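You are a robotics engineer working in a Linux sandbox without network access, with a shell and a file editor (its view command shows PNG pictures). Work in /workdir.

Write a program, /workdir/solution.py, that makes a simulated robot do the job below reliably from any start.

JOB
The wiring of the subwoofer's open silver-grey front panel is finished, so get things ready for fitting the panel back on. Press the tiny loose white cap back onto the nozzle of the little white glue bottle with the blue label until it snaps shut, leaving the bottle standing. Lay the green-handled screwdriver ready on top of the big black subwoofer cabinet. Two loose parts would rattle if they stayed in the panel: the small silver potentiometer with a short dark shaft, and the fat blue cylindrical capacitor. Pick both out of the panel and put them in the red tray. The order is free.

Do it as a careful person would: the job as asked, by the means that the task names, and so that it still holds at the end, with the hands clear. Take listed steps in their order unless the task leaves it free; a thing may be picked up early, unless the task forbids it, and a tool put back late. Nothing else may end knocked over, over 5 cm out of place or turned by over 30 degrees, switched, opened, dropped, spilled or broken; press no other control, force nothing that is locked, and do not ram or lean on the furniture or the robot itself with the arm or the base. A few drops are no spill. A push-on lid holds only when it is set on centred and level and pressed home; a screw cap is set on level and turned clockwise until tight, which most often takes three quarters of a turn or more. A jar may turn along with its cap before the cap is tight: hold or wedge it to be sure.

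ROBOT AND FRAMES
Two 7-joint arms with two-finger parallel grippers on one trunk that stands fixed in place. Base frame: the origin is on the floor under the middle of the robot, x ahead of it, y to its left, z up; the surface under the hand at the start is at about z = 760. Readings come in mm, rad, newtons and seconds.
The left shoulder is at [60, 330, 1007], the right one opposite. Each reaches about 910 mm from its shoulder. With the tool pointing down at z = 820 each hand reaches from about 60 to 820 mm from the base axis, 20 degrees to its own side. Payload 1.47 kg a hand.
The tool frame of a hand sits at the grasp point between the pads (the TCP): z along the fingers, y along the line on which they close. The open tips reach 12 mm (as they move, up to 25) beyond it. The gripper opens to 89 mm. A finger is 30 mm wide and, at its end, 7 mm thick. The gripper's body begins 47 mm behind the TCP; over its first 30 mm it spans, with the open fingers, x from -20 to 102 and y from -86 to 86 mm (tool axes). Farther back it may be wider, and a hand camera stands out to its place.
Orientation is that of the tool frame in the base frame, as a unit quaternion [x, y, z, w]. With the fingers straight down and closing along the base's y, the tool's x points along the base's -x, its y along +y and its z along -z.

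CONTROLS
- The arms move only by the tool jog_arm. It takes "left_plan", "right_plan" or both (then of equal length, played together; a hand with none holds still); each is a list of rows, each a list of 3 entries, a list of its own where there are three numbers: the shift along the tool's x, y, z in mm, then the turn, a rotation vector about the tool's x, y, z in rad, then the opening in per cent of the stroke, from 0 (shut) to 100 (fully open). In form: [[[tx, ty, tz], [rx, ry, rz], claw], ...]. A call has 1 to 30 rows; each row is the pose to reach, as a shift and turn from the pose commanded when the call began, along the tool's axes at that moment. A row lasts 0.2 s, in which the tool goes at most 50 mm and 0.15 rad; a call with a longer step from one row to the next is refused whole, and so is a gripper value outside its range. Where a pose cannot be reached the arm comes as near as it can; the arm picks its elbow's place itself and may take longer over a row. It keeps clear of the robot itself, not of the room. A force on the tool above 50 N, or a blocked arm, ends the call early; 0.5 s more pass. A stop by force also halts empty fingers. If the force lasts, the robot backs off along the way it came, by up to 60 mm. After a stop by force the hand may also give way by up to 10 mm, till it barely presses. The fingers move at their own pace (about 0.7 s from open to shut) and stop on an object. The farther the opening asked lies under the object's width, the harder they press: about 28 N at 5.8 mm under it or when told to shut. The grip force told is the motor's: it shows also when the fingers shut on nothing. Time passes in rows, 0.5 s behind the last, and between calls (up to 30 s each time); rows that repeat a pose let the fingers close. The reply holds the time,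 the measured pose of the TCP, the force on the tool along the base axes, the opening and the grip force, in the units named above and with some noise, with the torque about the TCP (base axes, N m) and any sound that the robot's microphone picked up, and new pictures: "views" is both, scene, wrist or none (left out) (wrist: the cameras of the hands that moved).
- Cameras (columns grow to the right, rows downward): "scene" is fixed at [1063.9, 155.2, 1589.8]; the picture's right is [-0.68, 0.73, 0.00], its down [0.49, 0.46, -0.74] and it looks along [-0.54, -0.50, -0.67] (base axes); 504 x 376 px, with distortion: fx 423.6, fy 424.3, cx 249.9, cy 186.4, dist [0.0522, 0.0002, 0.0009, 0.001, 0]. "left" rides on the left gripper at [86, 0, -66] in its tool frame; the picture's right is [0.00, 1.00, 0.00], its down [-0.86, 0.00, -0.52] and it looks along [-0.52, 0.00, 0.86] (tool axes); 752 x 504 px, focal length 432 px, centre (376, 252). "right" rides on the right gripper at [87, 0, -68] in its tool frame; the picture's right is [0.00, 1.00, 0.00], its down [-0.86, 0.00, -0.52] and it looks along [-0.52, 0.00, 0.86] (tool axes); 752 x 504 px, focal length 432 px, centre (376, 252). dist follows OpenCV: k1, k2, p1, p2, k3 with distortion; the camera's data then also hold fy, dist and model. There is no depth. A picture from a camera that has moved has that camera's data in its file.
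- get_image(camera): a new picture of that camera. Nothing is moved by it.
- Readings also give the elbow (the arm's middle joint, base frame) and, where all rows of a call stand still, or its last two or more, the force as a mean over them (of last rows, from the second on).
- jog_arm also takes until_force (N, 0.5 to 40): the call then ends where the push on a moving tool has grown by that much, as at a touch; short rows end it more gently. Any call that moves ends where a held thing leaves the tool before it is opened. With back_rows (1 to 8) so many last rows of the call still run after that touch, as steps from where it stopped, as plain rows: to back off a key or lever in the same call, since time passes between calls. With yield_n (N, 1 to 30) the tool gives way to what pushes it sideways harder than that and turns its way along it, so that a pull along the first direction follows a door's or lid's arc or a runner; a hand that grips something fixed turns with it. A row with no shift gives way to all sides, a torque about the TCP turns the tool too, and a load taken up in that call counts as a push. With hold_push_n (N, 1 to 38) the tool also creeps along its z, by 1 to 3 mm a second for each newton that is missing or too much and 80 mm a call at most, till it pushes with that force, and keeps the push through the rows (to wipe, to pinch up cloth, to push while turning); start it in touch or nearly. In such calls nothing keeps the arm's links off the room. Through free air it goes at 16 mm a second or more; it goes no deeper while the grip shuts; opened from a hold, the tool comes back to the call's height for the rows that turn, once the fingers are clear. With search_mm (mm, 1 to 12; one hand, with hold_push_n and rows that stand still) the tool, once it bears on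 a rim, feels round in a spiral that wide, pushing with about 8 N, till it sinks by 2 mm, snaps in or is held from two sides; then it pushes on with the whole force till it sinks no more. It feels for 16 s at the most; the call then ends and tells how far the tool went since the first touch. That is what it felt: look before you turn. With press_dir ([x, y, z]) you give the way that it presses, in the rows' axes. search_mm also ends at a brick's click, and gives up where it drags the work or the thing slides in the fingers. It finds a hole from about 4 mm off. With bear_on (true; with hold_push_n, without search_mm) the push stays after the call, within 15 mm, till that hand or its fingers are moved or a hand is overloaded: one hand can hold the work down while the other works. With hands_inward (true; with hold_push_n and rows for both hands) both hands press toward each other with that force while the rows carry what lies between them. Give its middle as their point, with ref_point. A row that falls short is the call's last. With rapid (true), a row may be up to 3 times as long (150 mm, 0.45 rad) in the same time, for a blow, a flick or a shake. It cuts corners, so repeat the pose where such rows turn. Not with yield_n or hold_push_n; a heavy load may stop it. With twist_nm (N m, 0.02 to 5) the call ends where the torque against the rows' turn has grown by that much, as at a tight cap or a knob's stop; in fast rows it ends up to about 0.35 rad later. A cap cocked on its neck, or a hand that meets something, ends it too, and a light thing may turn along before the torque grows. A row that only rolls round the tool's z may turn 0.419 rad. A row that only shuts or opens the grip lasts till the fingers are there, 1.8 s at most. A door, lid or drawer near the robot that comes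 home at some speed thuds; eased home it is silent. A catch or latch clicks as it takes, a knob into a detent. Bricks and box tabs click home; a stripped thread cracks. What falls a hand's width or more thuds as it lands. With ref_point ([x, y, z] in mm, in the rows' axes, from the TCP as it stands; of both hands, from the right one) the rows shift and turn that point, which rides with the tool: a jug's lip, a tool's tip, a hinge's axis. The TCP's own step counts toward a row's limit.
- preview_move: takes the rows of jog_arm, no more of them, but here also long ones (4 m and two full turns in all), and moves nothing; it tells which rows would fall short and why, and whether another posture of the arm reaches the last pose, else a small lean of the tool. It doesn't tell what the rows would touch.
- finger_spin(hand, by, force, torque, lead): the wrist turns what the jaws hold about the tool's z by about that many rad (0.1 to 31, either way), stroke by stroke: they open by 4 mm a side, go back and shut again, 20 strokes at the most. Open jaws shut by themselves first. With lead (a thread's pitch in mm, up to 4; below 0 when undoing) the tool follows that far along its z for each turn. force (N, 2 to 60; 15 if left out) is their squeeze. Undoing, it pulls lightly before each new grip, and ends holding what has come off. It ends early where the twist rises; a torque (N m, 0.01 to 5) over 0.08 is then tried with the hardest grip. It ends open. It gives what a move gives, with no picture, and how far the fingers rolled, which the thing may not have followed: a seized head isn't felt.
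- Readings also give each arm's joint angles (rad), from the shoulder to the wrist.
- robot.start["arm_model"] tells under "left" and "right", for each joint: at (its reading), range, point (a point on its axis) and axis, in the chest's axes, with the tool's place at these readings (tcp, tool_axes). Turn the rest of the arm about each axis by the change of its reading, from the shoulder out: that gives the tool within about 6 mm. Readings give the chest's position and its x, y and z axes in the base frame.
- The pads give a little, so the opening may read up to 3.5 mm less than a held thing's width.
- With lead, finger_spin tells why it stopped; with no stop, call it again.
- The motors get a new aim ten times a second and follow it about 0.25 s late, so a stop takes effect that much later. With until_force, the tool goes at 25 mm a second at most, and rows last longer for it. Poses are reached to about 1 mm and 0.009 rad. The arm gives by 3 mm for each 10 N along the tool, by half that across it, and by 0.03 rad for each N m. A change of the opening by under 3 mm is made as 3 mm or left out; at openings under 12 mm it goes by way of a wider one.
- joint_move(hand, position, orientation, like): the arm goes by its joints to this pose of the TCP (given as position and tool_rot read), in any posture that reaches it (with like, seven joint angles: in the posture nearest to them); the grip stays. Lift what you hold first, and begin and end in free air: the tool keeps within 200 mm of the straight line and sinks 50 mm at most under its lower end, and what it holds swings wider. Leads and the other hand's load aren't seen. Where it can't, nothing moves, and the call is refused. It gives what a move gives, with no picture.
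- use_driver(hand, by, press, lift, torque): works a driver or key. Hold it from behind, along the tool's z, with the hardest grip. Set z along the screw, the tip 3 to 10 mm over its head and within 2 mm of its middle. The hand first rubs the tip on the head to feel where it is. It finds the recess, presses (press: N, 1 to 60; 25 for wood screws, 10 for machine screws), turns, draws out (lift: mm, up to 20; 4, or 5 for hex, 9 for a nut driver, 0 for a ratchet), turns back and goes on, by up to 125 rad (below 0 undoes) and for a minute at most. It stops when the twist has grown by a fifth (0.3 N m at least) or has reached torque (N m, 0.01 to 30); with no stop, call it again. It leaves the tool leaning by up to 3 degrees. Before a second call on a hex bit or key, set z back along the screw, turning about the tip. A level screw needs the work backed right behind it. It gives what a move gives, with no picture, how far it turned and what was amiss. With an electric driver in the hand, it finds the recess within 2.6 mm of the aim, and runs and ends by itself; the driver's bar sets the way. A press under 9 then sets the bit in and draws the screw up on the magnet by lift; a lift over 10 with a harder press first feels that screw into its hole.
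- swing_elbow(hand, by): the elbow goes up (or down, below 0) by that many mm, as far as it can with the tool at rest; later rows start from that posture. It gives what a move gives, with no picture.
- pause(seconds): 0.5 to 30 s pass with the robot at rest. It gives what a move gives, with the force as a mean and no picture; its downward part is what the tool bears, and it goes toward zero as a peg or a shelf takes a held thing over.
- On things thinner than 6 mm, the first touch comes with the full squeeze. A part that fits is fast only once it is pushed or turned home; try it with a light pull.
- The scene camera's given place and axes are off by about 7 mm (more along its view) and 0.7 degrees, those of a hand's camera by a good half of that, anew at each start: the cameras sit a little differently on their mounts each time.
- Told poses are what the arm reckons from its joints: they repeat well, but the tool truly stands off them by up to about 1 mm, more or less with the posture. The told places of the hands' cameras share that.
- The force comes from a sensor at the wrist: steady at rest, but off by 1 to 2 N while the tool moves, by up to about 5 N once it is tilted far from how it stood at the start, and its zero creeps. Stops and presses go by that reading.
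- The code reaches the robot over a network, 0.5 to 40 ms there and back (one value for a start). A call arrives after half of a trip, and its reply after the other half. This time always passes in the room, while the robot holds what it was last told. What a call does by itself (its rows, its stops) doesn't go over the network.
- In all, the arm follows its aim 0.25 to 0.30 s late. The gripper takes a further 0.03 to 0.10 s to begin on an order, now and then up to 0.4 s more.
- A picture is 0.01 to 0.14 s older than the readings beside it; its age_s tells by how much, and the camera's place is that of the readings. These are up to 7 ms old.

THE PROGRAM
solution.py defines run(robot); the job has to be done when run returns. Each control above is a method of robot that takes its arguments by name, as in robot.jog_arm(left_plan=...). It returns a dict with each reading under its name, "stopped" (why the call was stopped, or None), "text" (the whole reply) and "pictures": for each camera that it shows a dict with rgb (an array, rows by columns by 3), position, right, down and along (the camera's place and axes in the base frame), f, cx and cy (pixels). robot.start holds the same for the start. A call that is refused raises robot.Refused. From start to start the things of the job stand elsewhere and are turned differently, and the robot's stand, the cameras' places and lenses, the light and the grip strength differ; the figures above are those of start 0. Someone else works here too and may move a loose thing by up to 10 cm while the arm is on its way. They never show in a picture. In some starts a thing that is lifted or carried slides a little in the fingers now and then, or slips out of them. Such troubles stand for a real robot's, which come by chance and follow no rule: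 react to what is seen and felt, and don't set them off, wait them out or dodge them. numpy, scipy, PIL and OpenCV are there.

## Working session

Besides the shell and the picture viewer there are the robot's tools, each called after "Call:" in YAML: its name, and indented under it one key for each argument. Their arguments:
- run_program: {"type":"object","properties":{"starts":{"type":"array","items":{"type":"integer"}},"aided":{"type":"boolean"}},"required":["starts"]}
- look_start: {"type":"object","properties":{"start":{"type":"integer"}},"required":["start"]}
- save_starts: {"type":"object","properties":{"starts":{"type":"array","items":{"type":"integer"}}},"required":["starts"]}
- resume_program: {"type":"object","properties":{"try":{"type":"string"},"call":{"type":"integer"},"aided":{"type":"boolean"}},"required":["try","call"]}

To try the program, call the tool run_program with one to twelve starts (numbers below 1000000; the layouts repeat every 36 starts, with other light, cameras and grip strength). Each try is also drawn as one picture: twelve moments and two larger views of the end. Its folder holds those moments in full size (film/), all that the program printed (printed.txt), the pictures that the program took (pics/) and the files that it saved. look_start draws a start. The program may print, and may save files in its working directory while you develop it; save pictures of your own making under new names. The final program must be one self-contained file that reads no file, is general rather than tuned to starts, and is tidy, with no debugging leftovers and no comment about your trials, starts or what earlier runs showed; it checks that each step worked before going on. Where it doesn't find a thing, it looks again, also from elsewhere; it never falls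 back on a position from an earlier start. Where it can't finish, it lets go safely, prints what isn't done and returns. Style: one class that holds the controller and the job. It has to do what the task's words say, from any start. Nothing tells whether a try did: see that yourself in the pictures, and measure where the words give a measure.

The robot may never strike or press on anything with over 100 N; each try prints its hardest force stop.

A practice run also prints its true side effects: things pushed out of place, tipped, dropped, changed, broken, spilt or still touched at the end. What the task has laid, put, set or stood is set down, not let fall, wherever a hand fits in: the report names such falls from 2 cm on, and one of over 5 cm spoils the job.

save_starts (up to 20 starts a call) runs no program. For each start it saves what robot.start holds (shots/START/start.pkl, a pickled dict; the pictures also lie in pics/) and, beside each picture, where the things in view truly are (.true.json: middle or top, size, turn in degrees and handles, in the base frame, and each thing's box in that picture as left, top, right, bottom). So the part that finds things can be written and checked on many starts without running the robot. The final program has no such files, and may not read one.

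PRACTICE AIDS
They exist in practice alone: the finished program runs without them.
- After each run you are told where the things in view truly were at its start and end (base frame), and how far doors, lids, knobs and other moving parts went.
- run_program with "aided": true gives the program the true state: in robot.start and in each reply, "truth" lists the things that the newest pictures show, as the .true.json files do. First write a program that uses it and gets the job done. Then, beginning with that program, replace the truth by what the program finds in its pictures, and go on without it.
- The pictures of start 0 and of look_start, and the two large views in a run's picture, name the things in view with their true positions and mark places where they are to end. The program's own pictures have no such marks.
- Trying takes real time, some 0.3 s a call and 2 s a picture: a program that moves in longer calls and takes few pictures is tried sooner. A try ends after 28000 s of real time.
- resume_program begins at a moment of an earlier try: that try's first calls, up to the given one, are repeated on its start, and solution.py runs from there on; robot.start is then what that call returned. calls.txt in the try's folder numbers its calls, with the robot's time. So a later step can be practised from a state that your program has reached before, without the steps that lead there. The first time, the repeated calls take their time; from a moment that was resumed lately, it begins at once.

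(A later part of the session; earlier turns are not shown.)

View /workdir/dev/s0.png

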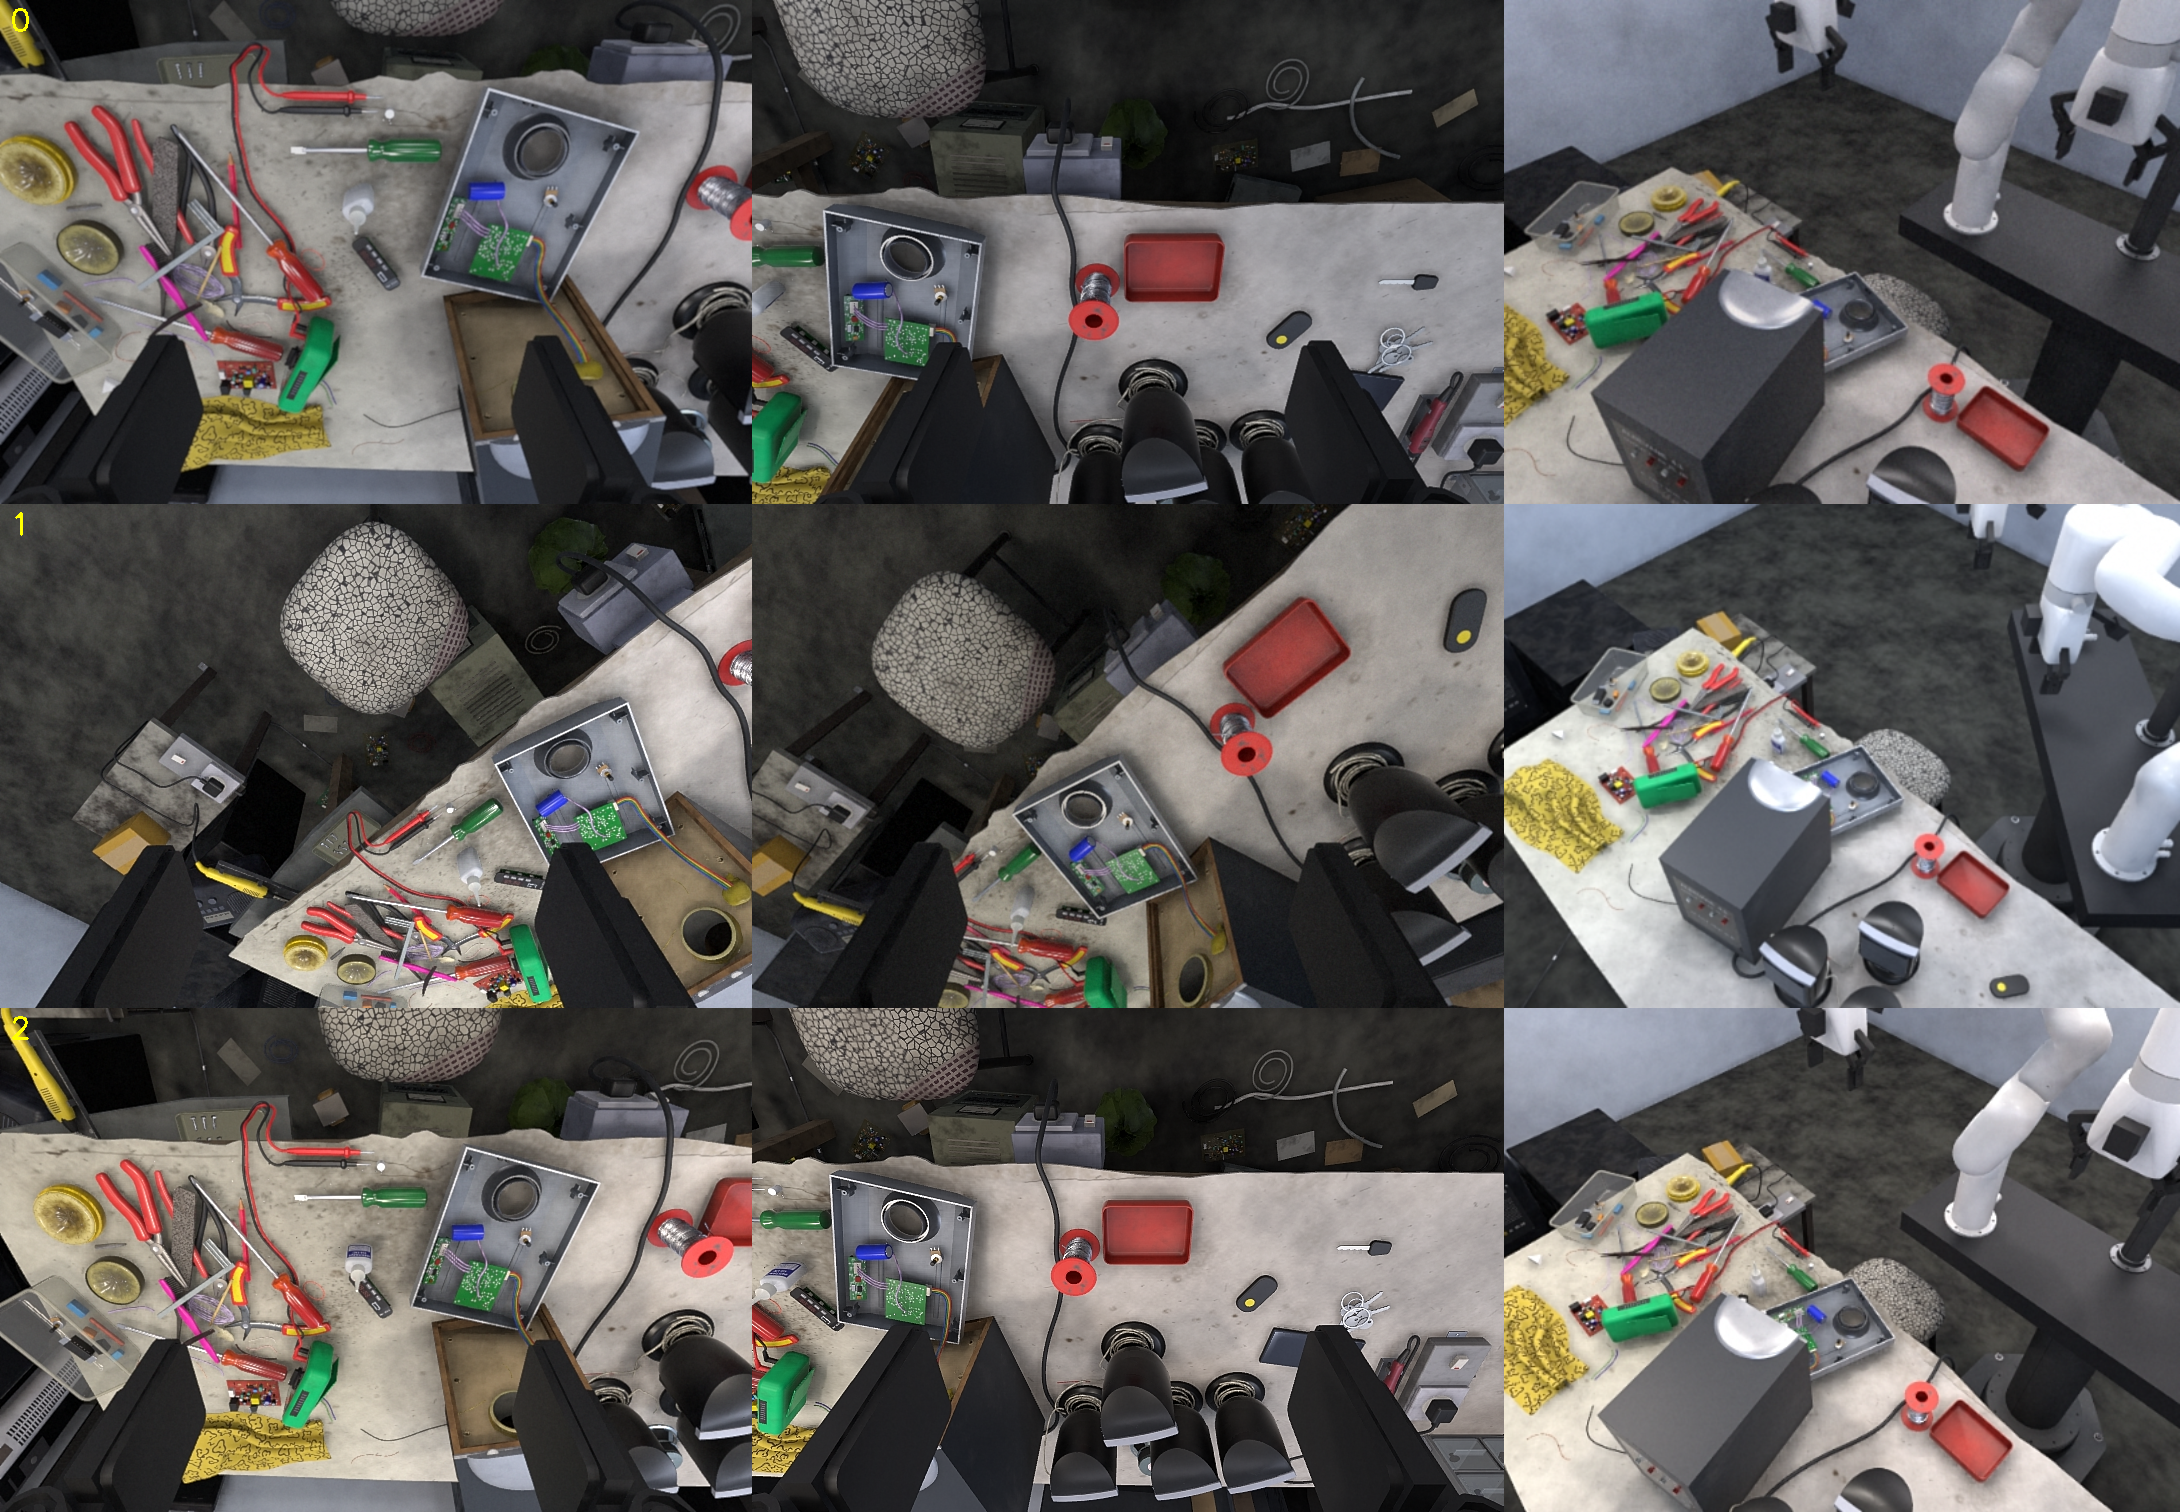

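View /workdir/dev/s1.png

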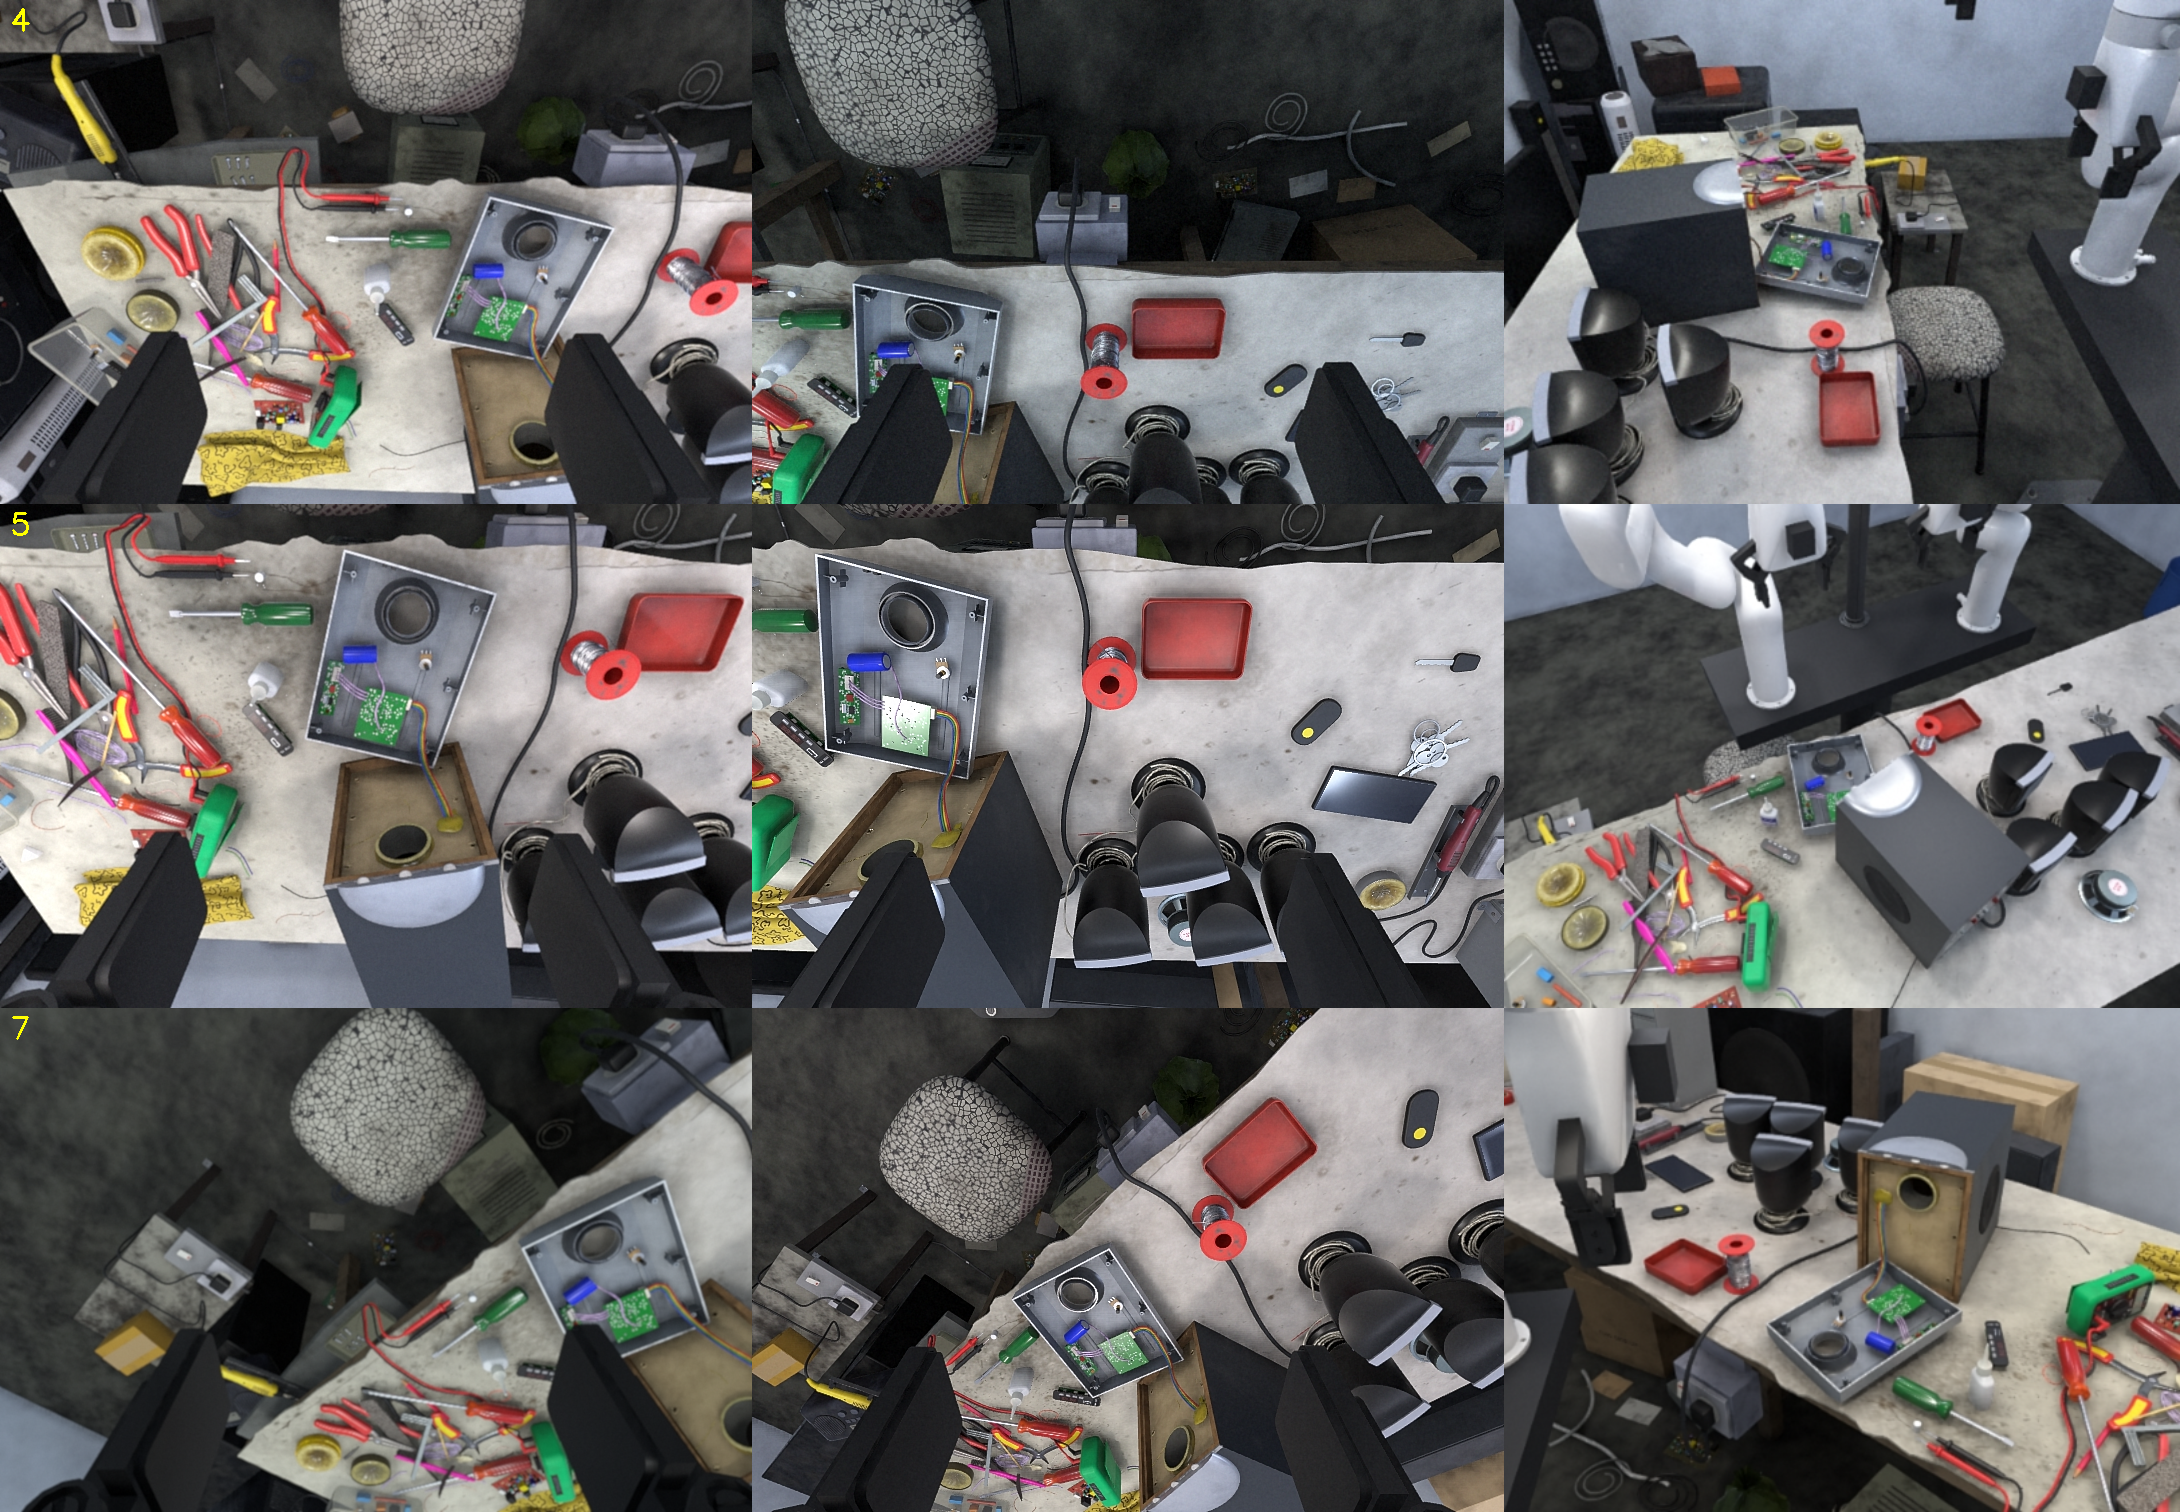

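View /workdir/dev/s2.png

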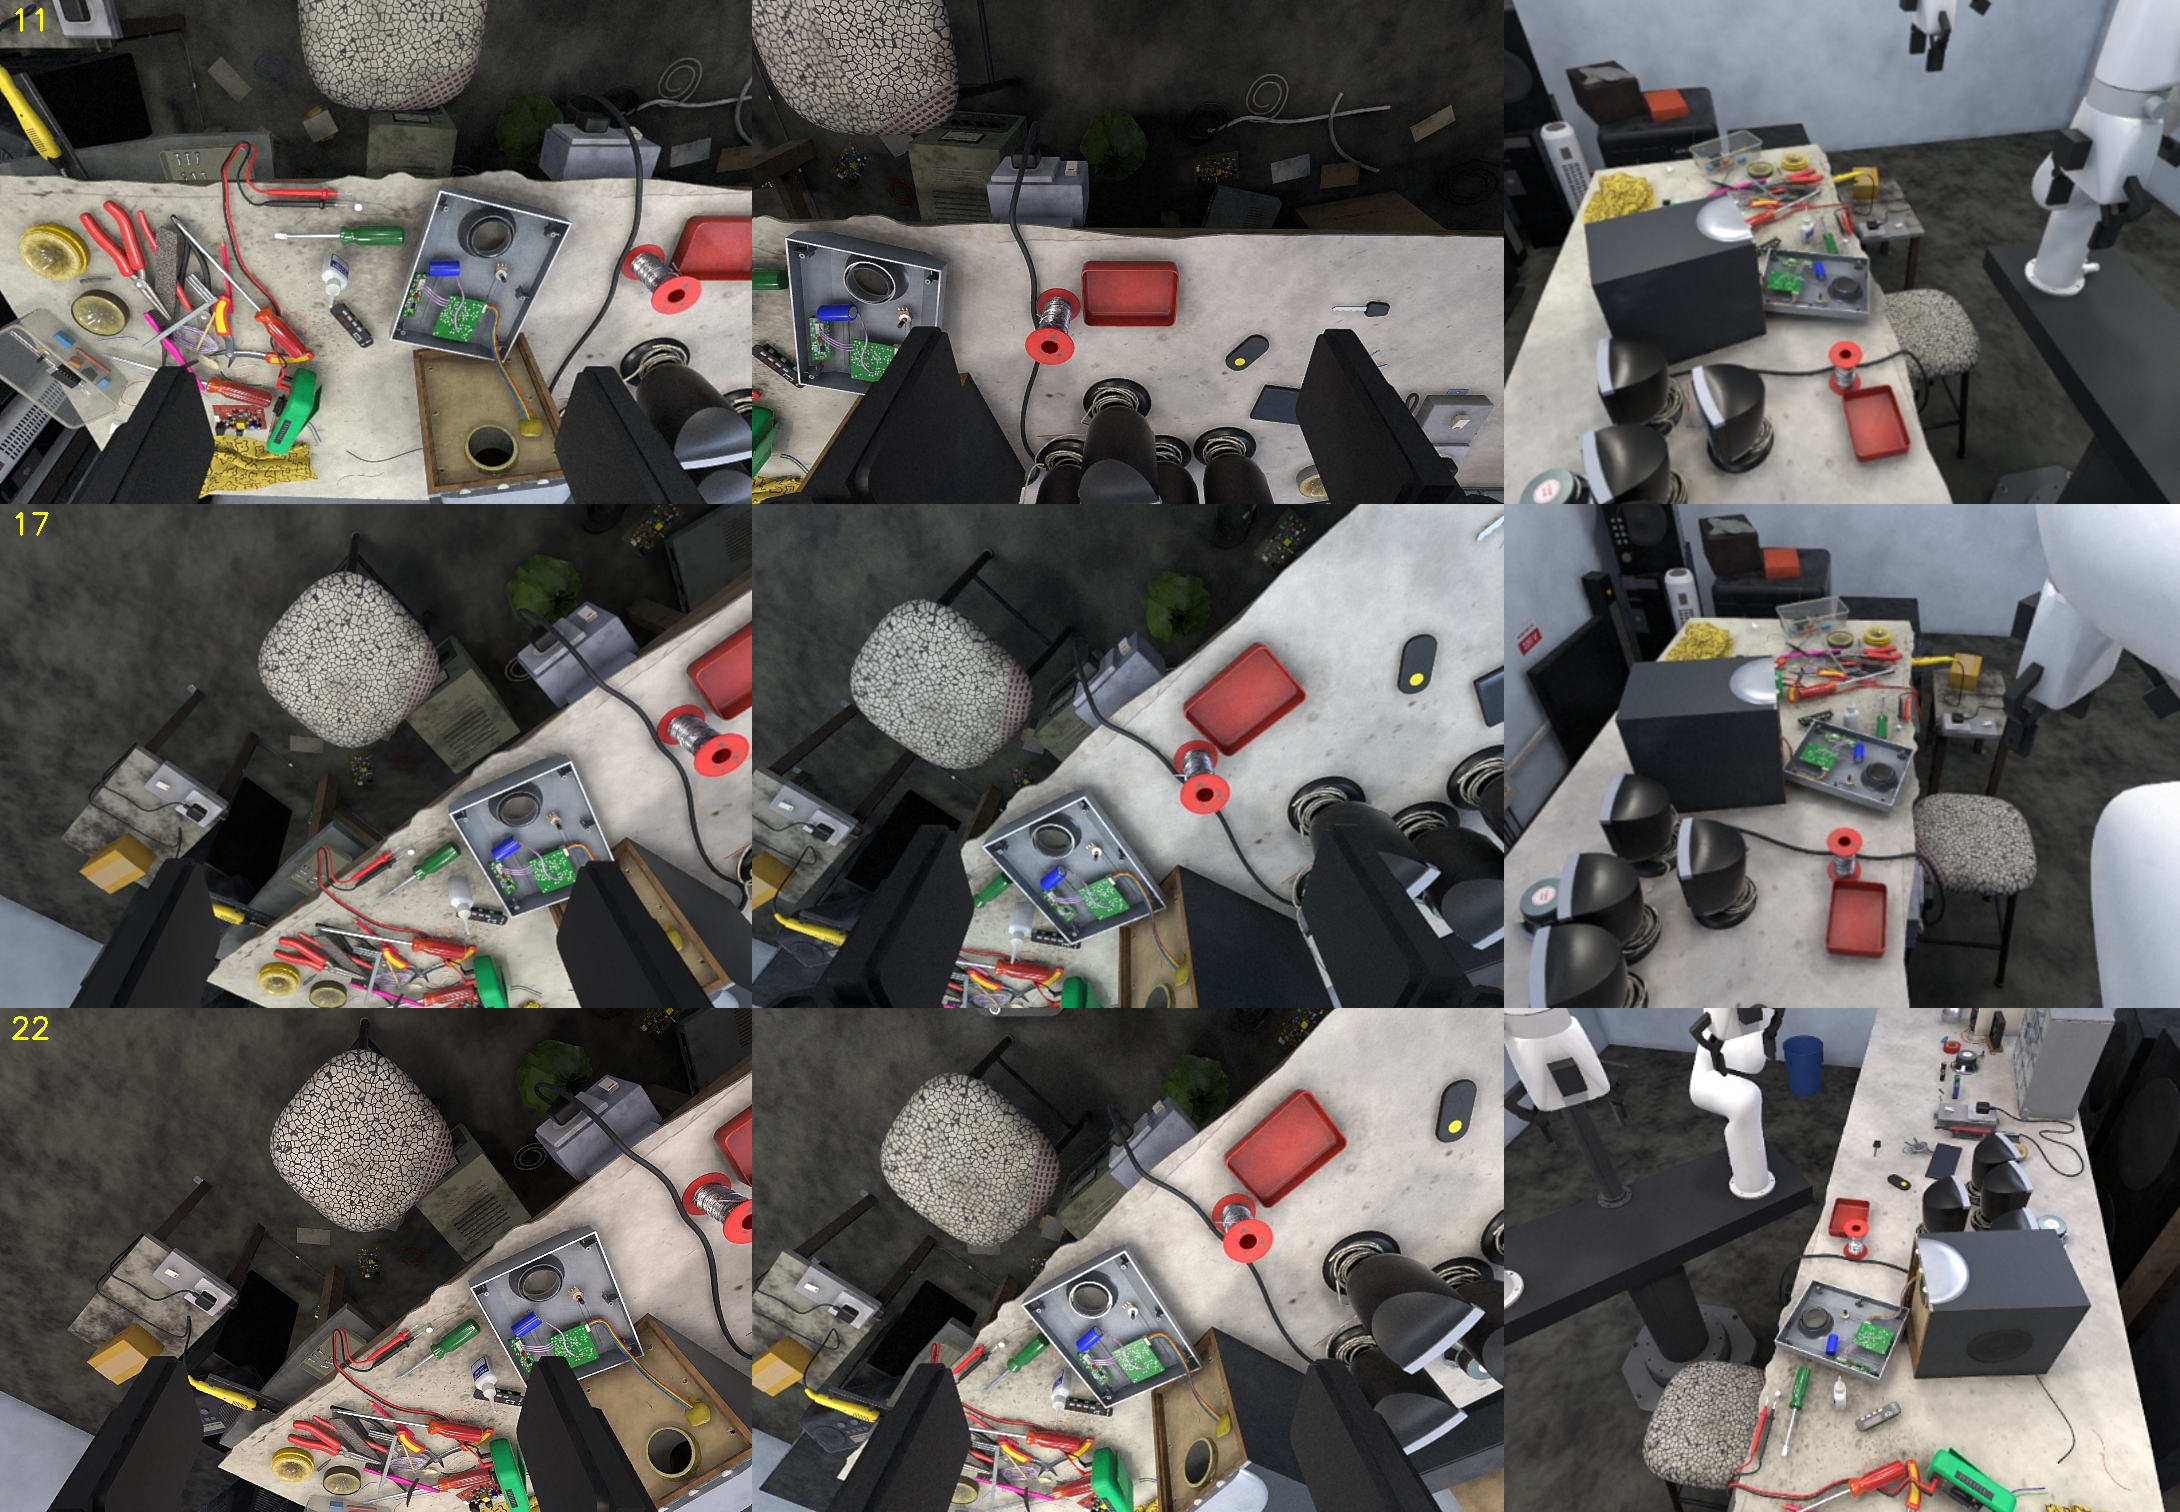

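```bash
cd /workdir/dev; cat > xlib.py <<'E'
import numpy as np, cv2, pickle, time
from scipy.spatial.transform import Rotation as Rot
def frame(yaw,tilt):
    y,t=np.radians(yaw),np.radians(tilt)
    z=np.array([np.sin(t)*np.cos(y),np.sin(t)*np.sin(y),-np.cos(t)])
    x=np.array([np.cos(t)*np.cos(y),np.cos(t)*np.sin(y),np.sin(t)])
    return np.column_stack([x,np.cross(z,x),z])
class X:
    def __init__(s,robot):
        s.r=robot; s.st=robot.start; s.claw={h:min(100,s.st[h+'_width']/0.888) for h in('left','right')}; s.log=[]
    def pose(s,h): return np.array(s.st[h+'_position']),Rot.from_quat(s.st[h+'_tool_rot']).as_matrix()
    def note(s,r,tag='',h=None):
        s.st={**s.st,**r}
        if h: print(tag,'t',r.get('time'),r.get('stopped'),r.get(h+'_position'),r.get(h+'_wrist_force'),r.get(h+'_width'),r.get(h+'_gripper_force'),r.get(h+'_joint angles'))
        if r.get('pictures'): s.log.append((tag,r))
        return r
    def go(s,h,p,R=None,claw=None,step=40,views=None,tag='',hold=0,**k):
        p0,R0=s.pose(h)
        if R is None:R=R0
        if claw is not None:s.claw[h]=claw
        d=R0.T@(np.array(p,float)-p0); w=Rot.from_matrix(R0.T@R).as_rotvec()
        n=int(max(1,np.ceil(np.linalg.norm(d)/step),np.ceil(np.linalg.norm(w)/0.13)))
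        rows=[[list(d*i/n),list(w*i/n),s.claw[h]] for i in range(1,n+1)]
        rows+=[rows[-1]]*hold
        if views:k['views']=views
        return s.note(s.r.jog_arm(**{h+'_plan':rows},**k),tag,h)
    def aim(s,h,target,dist,yaw,tilt,tag='',**k):
        R=frame(yaw,tilt); al=R@np.array([-.518,0,.855])
        p=np.array(target)-al*dist-R@np.array([87,0,-67.])
        return s.go(h,p,R,views='wrist',tag=tag,hold=2,**k)
    def save(s): pickle.dump(s.log,open('log.pkl','wb'))
E
cat > e1.py <<'E'
def run(robot):
    x=X(robot)
    try:
        r=x.go('right',[450,-450,1150],frame(-90,0),tag='turn'); print(r['text']); print(r.keys())
        x.go('right',[450,-450,1150],frame(0,20),tag='turn2')
        r=x.aim('right',[540,-400,760],420,0,31,'over'); print(r['text']); print(r.get('truth'))
        x.aim('right',[540,-400,760],420,-60,15,'over2')
        x.aim('right',[540,-320,780],220,-20,25,'panel')
        x.aim('right',[556,-276,780],170,0,0,'pot')
        x.aim('right',[556,-276,780],170,-70,10,'pot2')
        x.go('right',[480,-420,950],frame(-45,31),tag='up')
        x.aim('right',[490,-480,770],240,-45,31,'cap')
        x.go('right',[440,-470,820],frame(0,31),tag='cap2',views='wrist',hold=4,claw=30)
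        x.go('right',[440,-470,920],frame(0,31),tag='up')
        x.go('right',[540,-505,910],frame(0,35),tag='bottle',views='wrist',hold=4,claw=100)
        x.go('right',[540,-505,910],frame(0,0),tag='bottle2',views='wrist',hold=4,claw=100)
        x.go('right',[559,-505,910],frame(-80,0),tag='bottle3',views='wrist',hold=4,claw=100)
        x.go('right',[559,-505,900],frame(-80,-25),tag='bottle4',views='wrist',hold=4,claw=100)
        x.go('right',[500,-400,1150],frame(0,30),tag='up')
        x.aim('right',[800,-276,995],280,0,50,'cab')
        r=robot.preview_move(right_plan=[[[0,0,100],[0,0,0],100],[[200,0,200],[0,0,0],100]]); print(r)
        x.go('right',[450,-200,1100],frame(0,0),tag='show')
        # left camera looks at right fingers
        r=x.go('left',[430,20,1150],frame(100,0),tag='l')
        r=x.go('left',[430,20,1150],frame(0,0),tag='l')
        r=x.go('left',[450,0,1100],frame(-90,60),tag='l')
        r=x.go('left',[450,-40,1070],frame(-90,100),tag='l',views='both')
        for c in (50,12,0):
            x.go('right',[450,-200,1100],frame(0,0),tag='f%d'%c,claw=c,hold=5,views='wrist')
            r=x.note(robot.get_image(camera='left'),'lf%d'%c)
        print(r['text'],r.keys())
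        for c in (0,12,25,50,100):
            x.go('right',[450,-200,1100],frame(-90,0),tag='g%d'%c,claw=c,hold=5,views='wrist')
            r=x.note(robot.get_image(camera='left'),'lg%d'%c)
    finally: x.save()
E
cat xlib.py e1.py > ../solution.py
```

```text
(no output)
```

Call:
run_program:
  starts: [0]
  aided: true

```text
start 0: the program ran to its end; ended at 74 s after 39 calls; force stops 0; side effects: none; picture: runs/003_start0/film.png
truly, at the start (base frame, mm): instant glue bottle middle [559.0, -505.0, 811.0], turned 118.0 degrees; green screwdriver middle [500.0, -495.0, 774.0], turned -90.0 degrees; subwoofer cabinet middle [823.0, -276.0, 880.0], turned -78.0 degrees; loose potentiometer middle [556.0, -276.0, 783.0], turned -90.0 degrees; red scrap tray top [520.0, 20.0, 763.0], turned -90.0 degrees; blue capacitor middle [544.0, -357.0, 784.0], turned 0.0 degrees; glue cap middle [460.0, -470.0, 766.0], turned -90.0 degrees; red test probe middle [443.0, -531.0, 766.0], turned 90.0 degrees; black test probe middle [458.0, -536.0, 766.0], turned 90.0 degrees; red solder spool middle [542.0, -78.0, 800.0], turned 110.0 degrees; lilac signal wire middle [577.0, -366.0, 796.0]; lilac signal wire middle [582.0, -367.0, 796.0]; lilac signal wire middle [586.0, -368.0, 797.0]; red scrap tray middle [520.0, 20.0, 772.0], turned -90.0 degrees; lilac wire middle [597.0, -334.0, 792.0]
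truly, at the end (base frame, mm): instant glue bottle middle [559.0, -505.0, 811.0], turned 118.0 degrees; green screwdriver middle [500.0, -495.0, 774.0], turned -90.0 degrees; subwoofer cabinet middle [823.0, -276.0, 880.0], turned -78.0 degrees; loose potentiometer middle [556.0, -276.0, 783.0], turned -90.0 degrees; red scrap tray top [520.0, 20.0, 763.0], turned -90.0 degrees; blue capacitor middle [544.0, -357.0, 784.0], turned 0.0 degrees; red solder spool middle [542.0, -78.0, 800.0], turned 110.0 degrees; red scrap tray middle [520.0, 20.0, 772.0], turned -90.0 degrees; ribbon cable wire middle [657.0, -269.0, 831.0]; ribbon cable wire middle [659.0, -271.0, 831.0]; ribbon cable wire middle [660.0, -273.0, 832.0]; ribbon cable wire middle [661.0, -275.0, 833.0]; silver front panel middle [561.0, -317.0, 785.0], turned -105.0 degrees; lilac wire middle [597.0, -334.0, 792.0]; lilac signal wire middle [577.0, -366.0, 796.0]; lilac signal wire middle [582.0, -367.0, 796.0]
ac signal wire', 'centre': [586.0, -368.0, 797.0], 'corners': [[599.0, -349.0, 795.0], [599.0, -349.0, 795.0], [574.0, -386.0, 790.0], [574.0, -386.0, 790.0]], 'top_z': 800.0}, {'name': 'white speaker wire', 'centre': [880.0, -139.0, 836.0], 'corners': [[908.0, -130.0, 888.0], [867.0, -120.0, 786.0], [861.0, -139.0, 801.0], [897.0, -142.0, 876.0]], 'top_z': 888.0}, {'name': 'lilac signal wire', 'centre': [582.0, -367.0, 796.0], 'corners': [[595.0, -348.0, 794.0], [595.0, -348.0, 794.0], [569.0, -385.0, 790.0], [569.0, -385.0, 790.0]], 'top_z': 799.0}, {'name': 'lilac signal wire', 'centre': [577.0, -366.0, 796.0], 'corners': [[591.0, -347.0, 794.0], [591.0, -347.0, 794.0], [565.0, -384.0, 790.0], [565.0, -384.0, 790.0]], 'top_z': 799.0}, {'name': 'silver front panel', 'centre': [561.0, -317.0,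 785.0], 'size': [173.0, 226.0, 35.0], 'yaw': -105.0, 'tilt': 175, 'foot_top_z': [758.0, 811.0]}], 'pictures': {}}
show t 44.1 None [449.4, -200.6, 1100.7] [0.0, 0.1, 0.4] 88.8 0.0 [2.072, 0.592, -2.129, 1.869, 0.494, 1.606, -0.124]
l t 48.3 None [429.6, 19.6, 1150.1] [0.2, -0.5, 0.0] 88.8 0.0 [3.058, -1.239, -0.798, 1.325, -1.337, 2.365, -3.06]
l t 49.1 None [429.1, 20.4, 1149.7] [0.2, 0.1, 0.2] 88.8 0.1 [3.056, -1.236, -0.801, 1.328, -1.335, 2.367, -3.065]
l t 54.4 None [449.7, 0.1, 1099.5] [-2.2, 0.1, 1.1] 88.8 0.0 [2.276, -1.709, -1.089, 2.19, -1.155, 1.018, -0.248]
l t 56.2 None [450.0, -40.6, 1070.4] [-2.0, -1.0, 1.6] 88.8 0.1 [2.238, -2.016, -1.532, 2.36, -1.063, 0.232, -0.761]
f50 t 58.0 None [449.4, -199.4, 1099.8] [-0.2, -0.1, 0.4] 44.4 0.1 [2.068, 0.592, -2.124, 1.869, 0.496, 1.607, -0.124]
f12 t 60.2 None [450.2, -200.2, 1099.7] [-0.1, -0.2, 0.3] 10.4 0.0 [2.079, 0.578, -2.126, 1.868, 0.483, 1.6, -0.113]
f0 t 62.2 None [450.2, -200.3, 1100.6] [0.1, 0.1, -0.1] 0.0 22.8 [2.079, 0.578, -2.126, 1.866, 0.482, 1.602, -0.113]
taken dict_keys(['stopped', 'text', 'taken', 'truth', 'pictures'])
g0 t 66.4 None [449.8, -199.6, 1099.6] [-0.3, 0.0, 0.0] 0.0 22.7 [1.773, 0.908, -2.122, 1.829, 0.759, 1.813, 1.215]
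g12 t 68.2 None [449.8, -199.7, 1099.6] [-0.3, 0.1, 0.0] 10.7 0.0 [1.768, 0.901, -2.119, 1.826, 0.759, 1.819, 1.215]
g25 t 70.0 None [450.4, -200.4, 1100.9] [0.3, 0.1, 0.0] 21.8 0.0 [1.775, 0.906, -2.128, 1.833, 0.763, 1.81, 1.211]
g50 t 71.8 None [449.6, -199.4, 1099.8] [0.0, -0.1, 0.0] 44.8 0.1 [1.768, 0.899, -2.119, 1.824, 0.759, 1.819, 1.215]
g100 t 73.5 None [450.3, -200.4, 1099.9] [-0.3, 0.2, 0.0] 88.8 0.1 [1.77, 0.904, -2.121, 1.827, 0.759, 1.813, 1.213]
```

```bash
cd /workdir/runs/003_start0; ls . pics; cut -c1-900 printed.txt | head -80; cat calls.txt | cut -c1-200 | head
```

```text
.:
calls.txt
film
film.png
log.pkl
pics
printed.txt
solution.py

pics:
000_left.json
000_left.png
000_right.json
000_right.png
000_scene.json
000_scene.png
004_right.json
004_right.png
005_right.json
005_right.png
006_right.json
006_right.png
008_right.json
008_right.png
009_right.json
009_right.png
012_right.json
012_right.png
013_right.json
013_right.png
016_right.json
016_right.png
017_right.json
017_right.png
019_right.json
019_right.png
020_right.json
020_right.png
023_right.json
023_right.png
032_left.json
032_left.png
032_scene.json
032_scene.png
033_right.json
033_right.png
034_left.json
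034_left.png
035_right.json
035_right.png
036_left.json
036_left.png
037_right.json
037_right.png
039_left.json
039_left.png
040_right.json
040_right.png
041_left.json
041_left.png
042_right.json
042_right.png
044_left.json
044_left.png
045_right.json
045_right.png
046_left.json
046_left.png
047_right.json
047_right.png
048_left.json
048_left.png
049_right.json
049_right.png
051_left.json
051_left.png
turn t 3.2 None [450.1, -449.7, 1149.2] [0.0, 0.1, 0.1] 88.8 0.1 [-1.005, -0.248, 0.59, 1.726, 0.136, 1.625, 1.141]
time: 3.2
left_position: [318.9, -33.8, 1152.2]
left_tool_rot: [0.0, 1.0, 0.0, 0.0]
left_wrist_force: [0.1, -0.1, 0.0]
left_ft_torque: [0.01, 0.01, 0.0]
left_width: 88.8
left_gripper_force: 0.1
left_joint angles: [0.824, -0.068, 0.122, 1.585, 0.009, 1.625, -2.196]
left_elbow: [77.0, 302.2, 1303.0]
right_position: [450.1, -449.7, 1149.2]
right_tool_rot: [0.709, -0.705, 0.0, 0.001]
right_wrist_force: [0.0, 0.1, 0.1]
right_ft_torque: [-0.02, 0.01, -0.01]
right_width: 88.8
right_gripper_force: 0.1
right_joint angles: [-1.005, -0.248, 0.59, 1.726, 0.136, 1.625, 1.141]
right_elbow: [69.0, -289.0, 1302.2]
right joints allow a turn about the tool's z of: [2.793, -4.189]
chest position: [-0.0, 0.1, 1007.2]
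chest axes: [[1.0, 0.0, 0.0], [0.0, 1.0, 0.0], [0.0, 0.0, 1.0]]
dict_keys(['stopped', 'text', 'time', 'left_position', 'left_tool_rot', 'left_wrist_force', 'left_ft_torque', 'left_width', 'left_gripper_force', 'left_joint angles', 'left_elbow', 'right_position', 'right_tool_rot', 'right_wrist_force', 'right_ft_torque', 'right_width', 'right_gripper_force', 'right_joint angles', 'right_elbow', "right joints allow a turn about the tool's z of", 'chest position', 'chest axes', 'truth', 'pictures'])
turn2 t 6.4 None [449.8, -449.5, 1150.5] [-0.3, -0.1, 0.3] 88.8 0.1 [-0.689, -0.499, 0.237, 2.075, 0.279, 1.243, -0.513]
over t 7.9 None [501.1, -400.2, 1077.9] [-0.4, -0.2, 0.4] 88.8 0.1 [-0.595, -0.522, 0.339, 2.377, 0.436, 0.773, -0.487]
time: 7.9
left_position: [318.9, -33.7, 1152.2]
left_tool_rot: [0.0, 1.0, 0.0, 0.0]
left_wrist_force: [-0.2, -0.2, 0.0]
left_mean force: [-0.22, -0.16, 0.0]
left_ft_torque: [0.02, -0.04, 0.0]
left_width: 88.8
left_gripper_force: 0.1
left_joint angles: [0.824, -0.068, 0.122, 1.585, 0.009, 1.625, -2.196]
left_elbow: [77.0, 302.2, 1303.0]
right_position: [501.1, -400.2, 1077.9]
right_tool_rot: [0.964, -0.003, 0.266, -0.003]
right_wrist_force: [-0.4, -0.2, 0.4]
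right_mean force: [0.06, -0.21, 0.26]
right_ft_torque: [0.02, -0.04, 0.0]
right_width: 88.8
right_gripper_force: 0.1
right_joint angles: [-0.595, -0.522, 0.339, 2.377, 0.436, 0.773, -0.487]
right_elbow: [-16.0, -258.2, 1285.9]
right joints allow a turn about the tool's z of: [4.014, -3.665]
chest position: [-0.0, 0.1, 1007.2]
chest axes: [[1.0, 0.0, 0.0], [0.0, 1.0, 0.0], [0.0, 0.0, 1.0]]
[{'name': 'instant glue bottle', 'centre': [559.0, -505.0, 811.0], 'size': [36.0, 22.0, 101.0], 'yaw': 118.0, 'tilt': 0, 'foot_top_z': [760.0, 861.0]}, {'name': 'green screwdriver', 'centre': [500.0, -495.0, 774.0], 'size': [170.0, 24.0, 28.0], 'yaw': -90.0, 'tilt': 0, 'foot_top_z': [760.0, 788.0]}, {'name': 'subwoofer cabinet', 'centre': [823.0, -276.0, 880.0], 'size': [173.0, 240.0, 260.0], 'yaw': -78.0, 'tilt': 90, 'foot_top_z': [760.0, 1000.0]}, {'name': 'loose potentiometer', 'centre': [556.0, -276.0, 783.0], 'size': [16.0, 21.0, 24.0], 'yaw': -90.0, 'tilt': 5, 'foot_top_z': [770.0, 796.0]}, {'name': 'red scrap tray', 'top': [520.0, 20.0, 763.0], 'size': [104.0, 74.0], 'yaw': -90.0}, {'name': 'blue capacitor', 'centre': [544.0, -357.0, 784.0], 'size': [21.0, 21.0, 40.0], 'yaw': 0.0, 'tilt': 90, 'foot_top_z': [772.0, 797.0]}, {'name': 'lilac signal wire', 'centre': [577.0, -366.0, 79
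over2 t 10.7 None [565.8, -443.9, 1076.8] [-0.2, 0.0, -0.1] 88.8 0.0 [-1.058, -0.012, 0.916, 1.791, -0.209, 1.197, 0.967]
panel t 12.9 None [514.5, -310.9, 900.9] [-0.3, -0.1, 0.4] 88.8 0.0 [-0.831, -0.26, 0.939, 2.578, 0.014, 0.33, 0.475]
pot t 14.8 None [558.1, -275.8, 858.4] [-0.1, -0.1, 0.2] 88.8 0.1 [-0.785, 0.396, 0.955, 2.058, -0.412, 0.89, 0.393]
pot2 t 17.8 None [551.3, -264.2, 857.1] [-0.1, 0.1, 0.0] 88.8 0.0 [-0.449, 0.269, 0.672, 2.115, -0.464, 0.841, 1.744]
up t 19.4 None [479.4, -420.2, 949.3] [-0.6, -0.2, -0.4] 88.8 0.0 [-0.579, -0.398, 0.454, 2.627, -0.325, 0.464, 0.927]
cap t 20.8 None [462.5, -452.4, 908.3] [-0.2, -0.3, 0.4] 88.8 0.0 [-0.702, -0.342, 0.464, 2.719, -0.459, 0.293, 0.97]
cap2 t 23.7 None [440.1, -470.6, 820.1] [-0.4, 0.0, 0.5] 26.6 0.0 [1.021, -0.236, -1.623, 2.843, -0.476, -0.175, -0.166]
up t 25.7 None [439.9, -469.7, 919.3] [-0.4, -0.2, 0.4] 26.6 0.1 [0.356, -0.581, -0.895, 2.779, -0.574, 0.311, -0.052]
bottle t 28.4 None [539.9, -504.7, 911.3] [-0.4, -0.1, 0.5] 88.8 0.1 [1.091, -0.325, -1.532, 2.505, -0.269, 0.11, -0.271]
bottle2 t 30.8 None [539.9, -505.0, 909.3] [0.2, 0.0, 0.2] 88.8 0.0 [1.784, -0.387, -2.028, 1.967, -0.412, 1.028, -0.054]
bottle3 t 34.4 None [558.9, -505.3, 910.4] [-0.2, 0.3, -0.1] 88.8 0.1 [2.049, -0.356, -2.304, 1.887, -0.3, 1.033, 1.265]
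bottle4 t 36.5 None [559.3, -504.7, 900.2] [0.1, 0.1, 0.2] 88.8 0.1 [1.995, -0.623, -2.292, 1.627, -0.079, 1.306, 1.084]
up t 39.7 None [499.6, -400.2, 1149.8] [-0.4, 0.0, 0.1] 88.8 0.1 [2.035, 0.654, -2.512, 2.14, 0.679, 1.127, -0.658]
cab t 42.1 None [705.4, -275.1, 1149.2] [-0.8, -0.2, 0.4] 88.8 0.0 [1.491, 0.363, -1.527, 1.859, 0.648, 0.436, -0.342]
{'stopped': None, 'text': 'right hand would fall short: row 2 (row 2: the arm is stretched; short by 94.0 mm and 0.0 rad; no clear posture reaches the last pose from here)', 'right hand would fall short': 'row 2 (row 2: the arm is stretched; short by 94.0 mm and 0.0 rad; no clear posture reaches the last pose from here)', 'truth': [{'name': 'instant glue bottle', 'centre': [559.0, -505.0, 811.0], 'size': [36.0, 22.0, 101.0], 'yaw': 118.0, 'tilt': 0, 'foot_top_z': [760.0, 861.0]}, {'name': 'green screwdriver', 'centre': [500.0, -495.0, 774.0], 'size': [170.0, 24.0, 28.0], 'yaw': -90.0, 'tilt': 0, 'foot_top_z': [760.0, 788.0]}, {'name': 'subwoofer cabinet', 'centre': [823.0, -276.0, 880.0], 'size': [173.0, 240.0, 260.0], 'yaw': -78.0, 'tilt': 90, 'foot_top_z': [760.0, 1000.0]}, {'name': 'loose potentiometer', 'centre': [556.0, -276.0, 783.0], 'size': [16.0, 21.0, 24.0], 'yaw': -90.0, 'tilt
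show t 44.1 None [449.4, -200.6, 1100.7] [0.0, 0.1, 0.4] 88.8 0.0 [2.072, 0.592, -2.129, 1.869, 0.494, 1.606, -0.124]
l t 48.3 None [429.6, 19.6, 1150.1] [0.2, -0.5, 0.0] 88.8 0.0 [3.058, -1.239, -0.798, 1.325, -1.337, 2.365, -3.06]
l t 49.1 None [429.1, 20.4, 1149.7] [0.2, 0.1, 0.2] 88.8 0.1 [3.056, -1.236, -0.801, 1.328, -1.335, 2.367, -3.065]
l t 54.4 None [449.7, 0.1, 1099.5] [-2.2, 0.1, 1.1] 88.8 0.0 [2.276, -1.709, -1.089, 2.19, -1.155, 1.018, -0.248]
l t 56.2 None [450.0, -40.6, 1070.4] [-2.0, -1.0, 1.6] 88.8 0.1 [2.238, -2.016, -1.532, 2.36, -1.063, 0.232, -0.761]
f50 t 58.0 None [449.4, -199.4, 1099.8] [-0.2, -0.1, 0.4] 44.4 0.1 [2.068, 0.592, -2.124, 1.869, 0.496, 1.607, -0.124]
f12 t 60.2 None [450.2, -200.2, 1099.7] [-0.1, -0.2, 0.3] 10.4 0.0 [2.079, 0.578, -2.126, 1.868, 0.483, 1.6, -0.113]
f0 t 62.2 None [450.2, -200.3, 1100.6] [0.1, 0.1, -0.1] 0.0 22.8 [2.079, 0.578, -2.126, 1.866, 0.482, 1.602, -0.113]
taken dict_keys(['stopped', 'text', 'taken', 'truth', 'pictures'])
g0 t 66.4 None [449.8, -199.6, 1099.6] [-0.3, 0.0, 0.0] 0.0 22.7 [1.773, 0.908, -2.122, 1.829, 0.759, 1.813, 1.215]
g12 t 68.2 None [449.8, -199.7, 1099.6] [-0.3, 0.1, 0.0] 10.7 0.0 [1.768, 0.901, -2.119, 1.826, 0.759, 1.819, 1.215]
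g25 t 70.0 None [450.4, -200.4, 1100.9] [0.3, 0.1, 0.0] 21.8 0.0 [1.775, 0.906, -2.128, 1.833, 0.763, 1.81, 1.211]
g50 t 71.8 None [449.6, -199.4, 1099.8] [0.0, -0.1, 0.0] 44.8 0.1 [1.768, 0.899, -2.119, 1.824, 0.759, 1.819, 1.215]
g100 t 73.5 None [450.3, -200.4, 1099.9] [-0.3, 0.2, 0.0] 88.8 0.1 [1.77, 0.904, -2.121, 1.827, 0.759, 1.813, 1.213]
1 3.2 s jog_arm
2 6.4 s jog_arm
3 7.9 s jog_arm
4 10.7 s jog_arm
5 12.9 s jog_arm
6 14.8 s jog_arm
7 17.8 s jog_arm
8 19.4 s jog_arm
9 20.8 s jog_arm
10 23.7 s jog_arm
```

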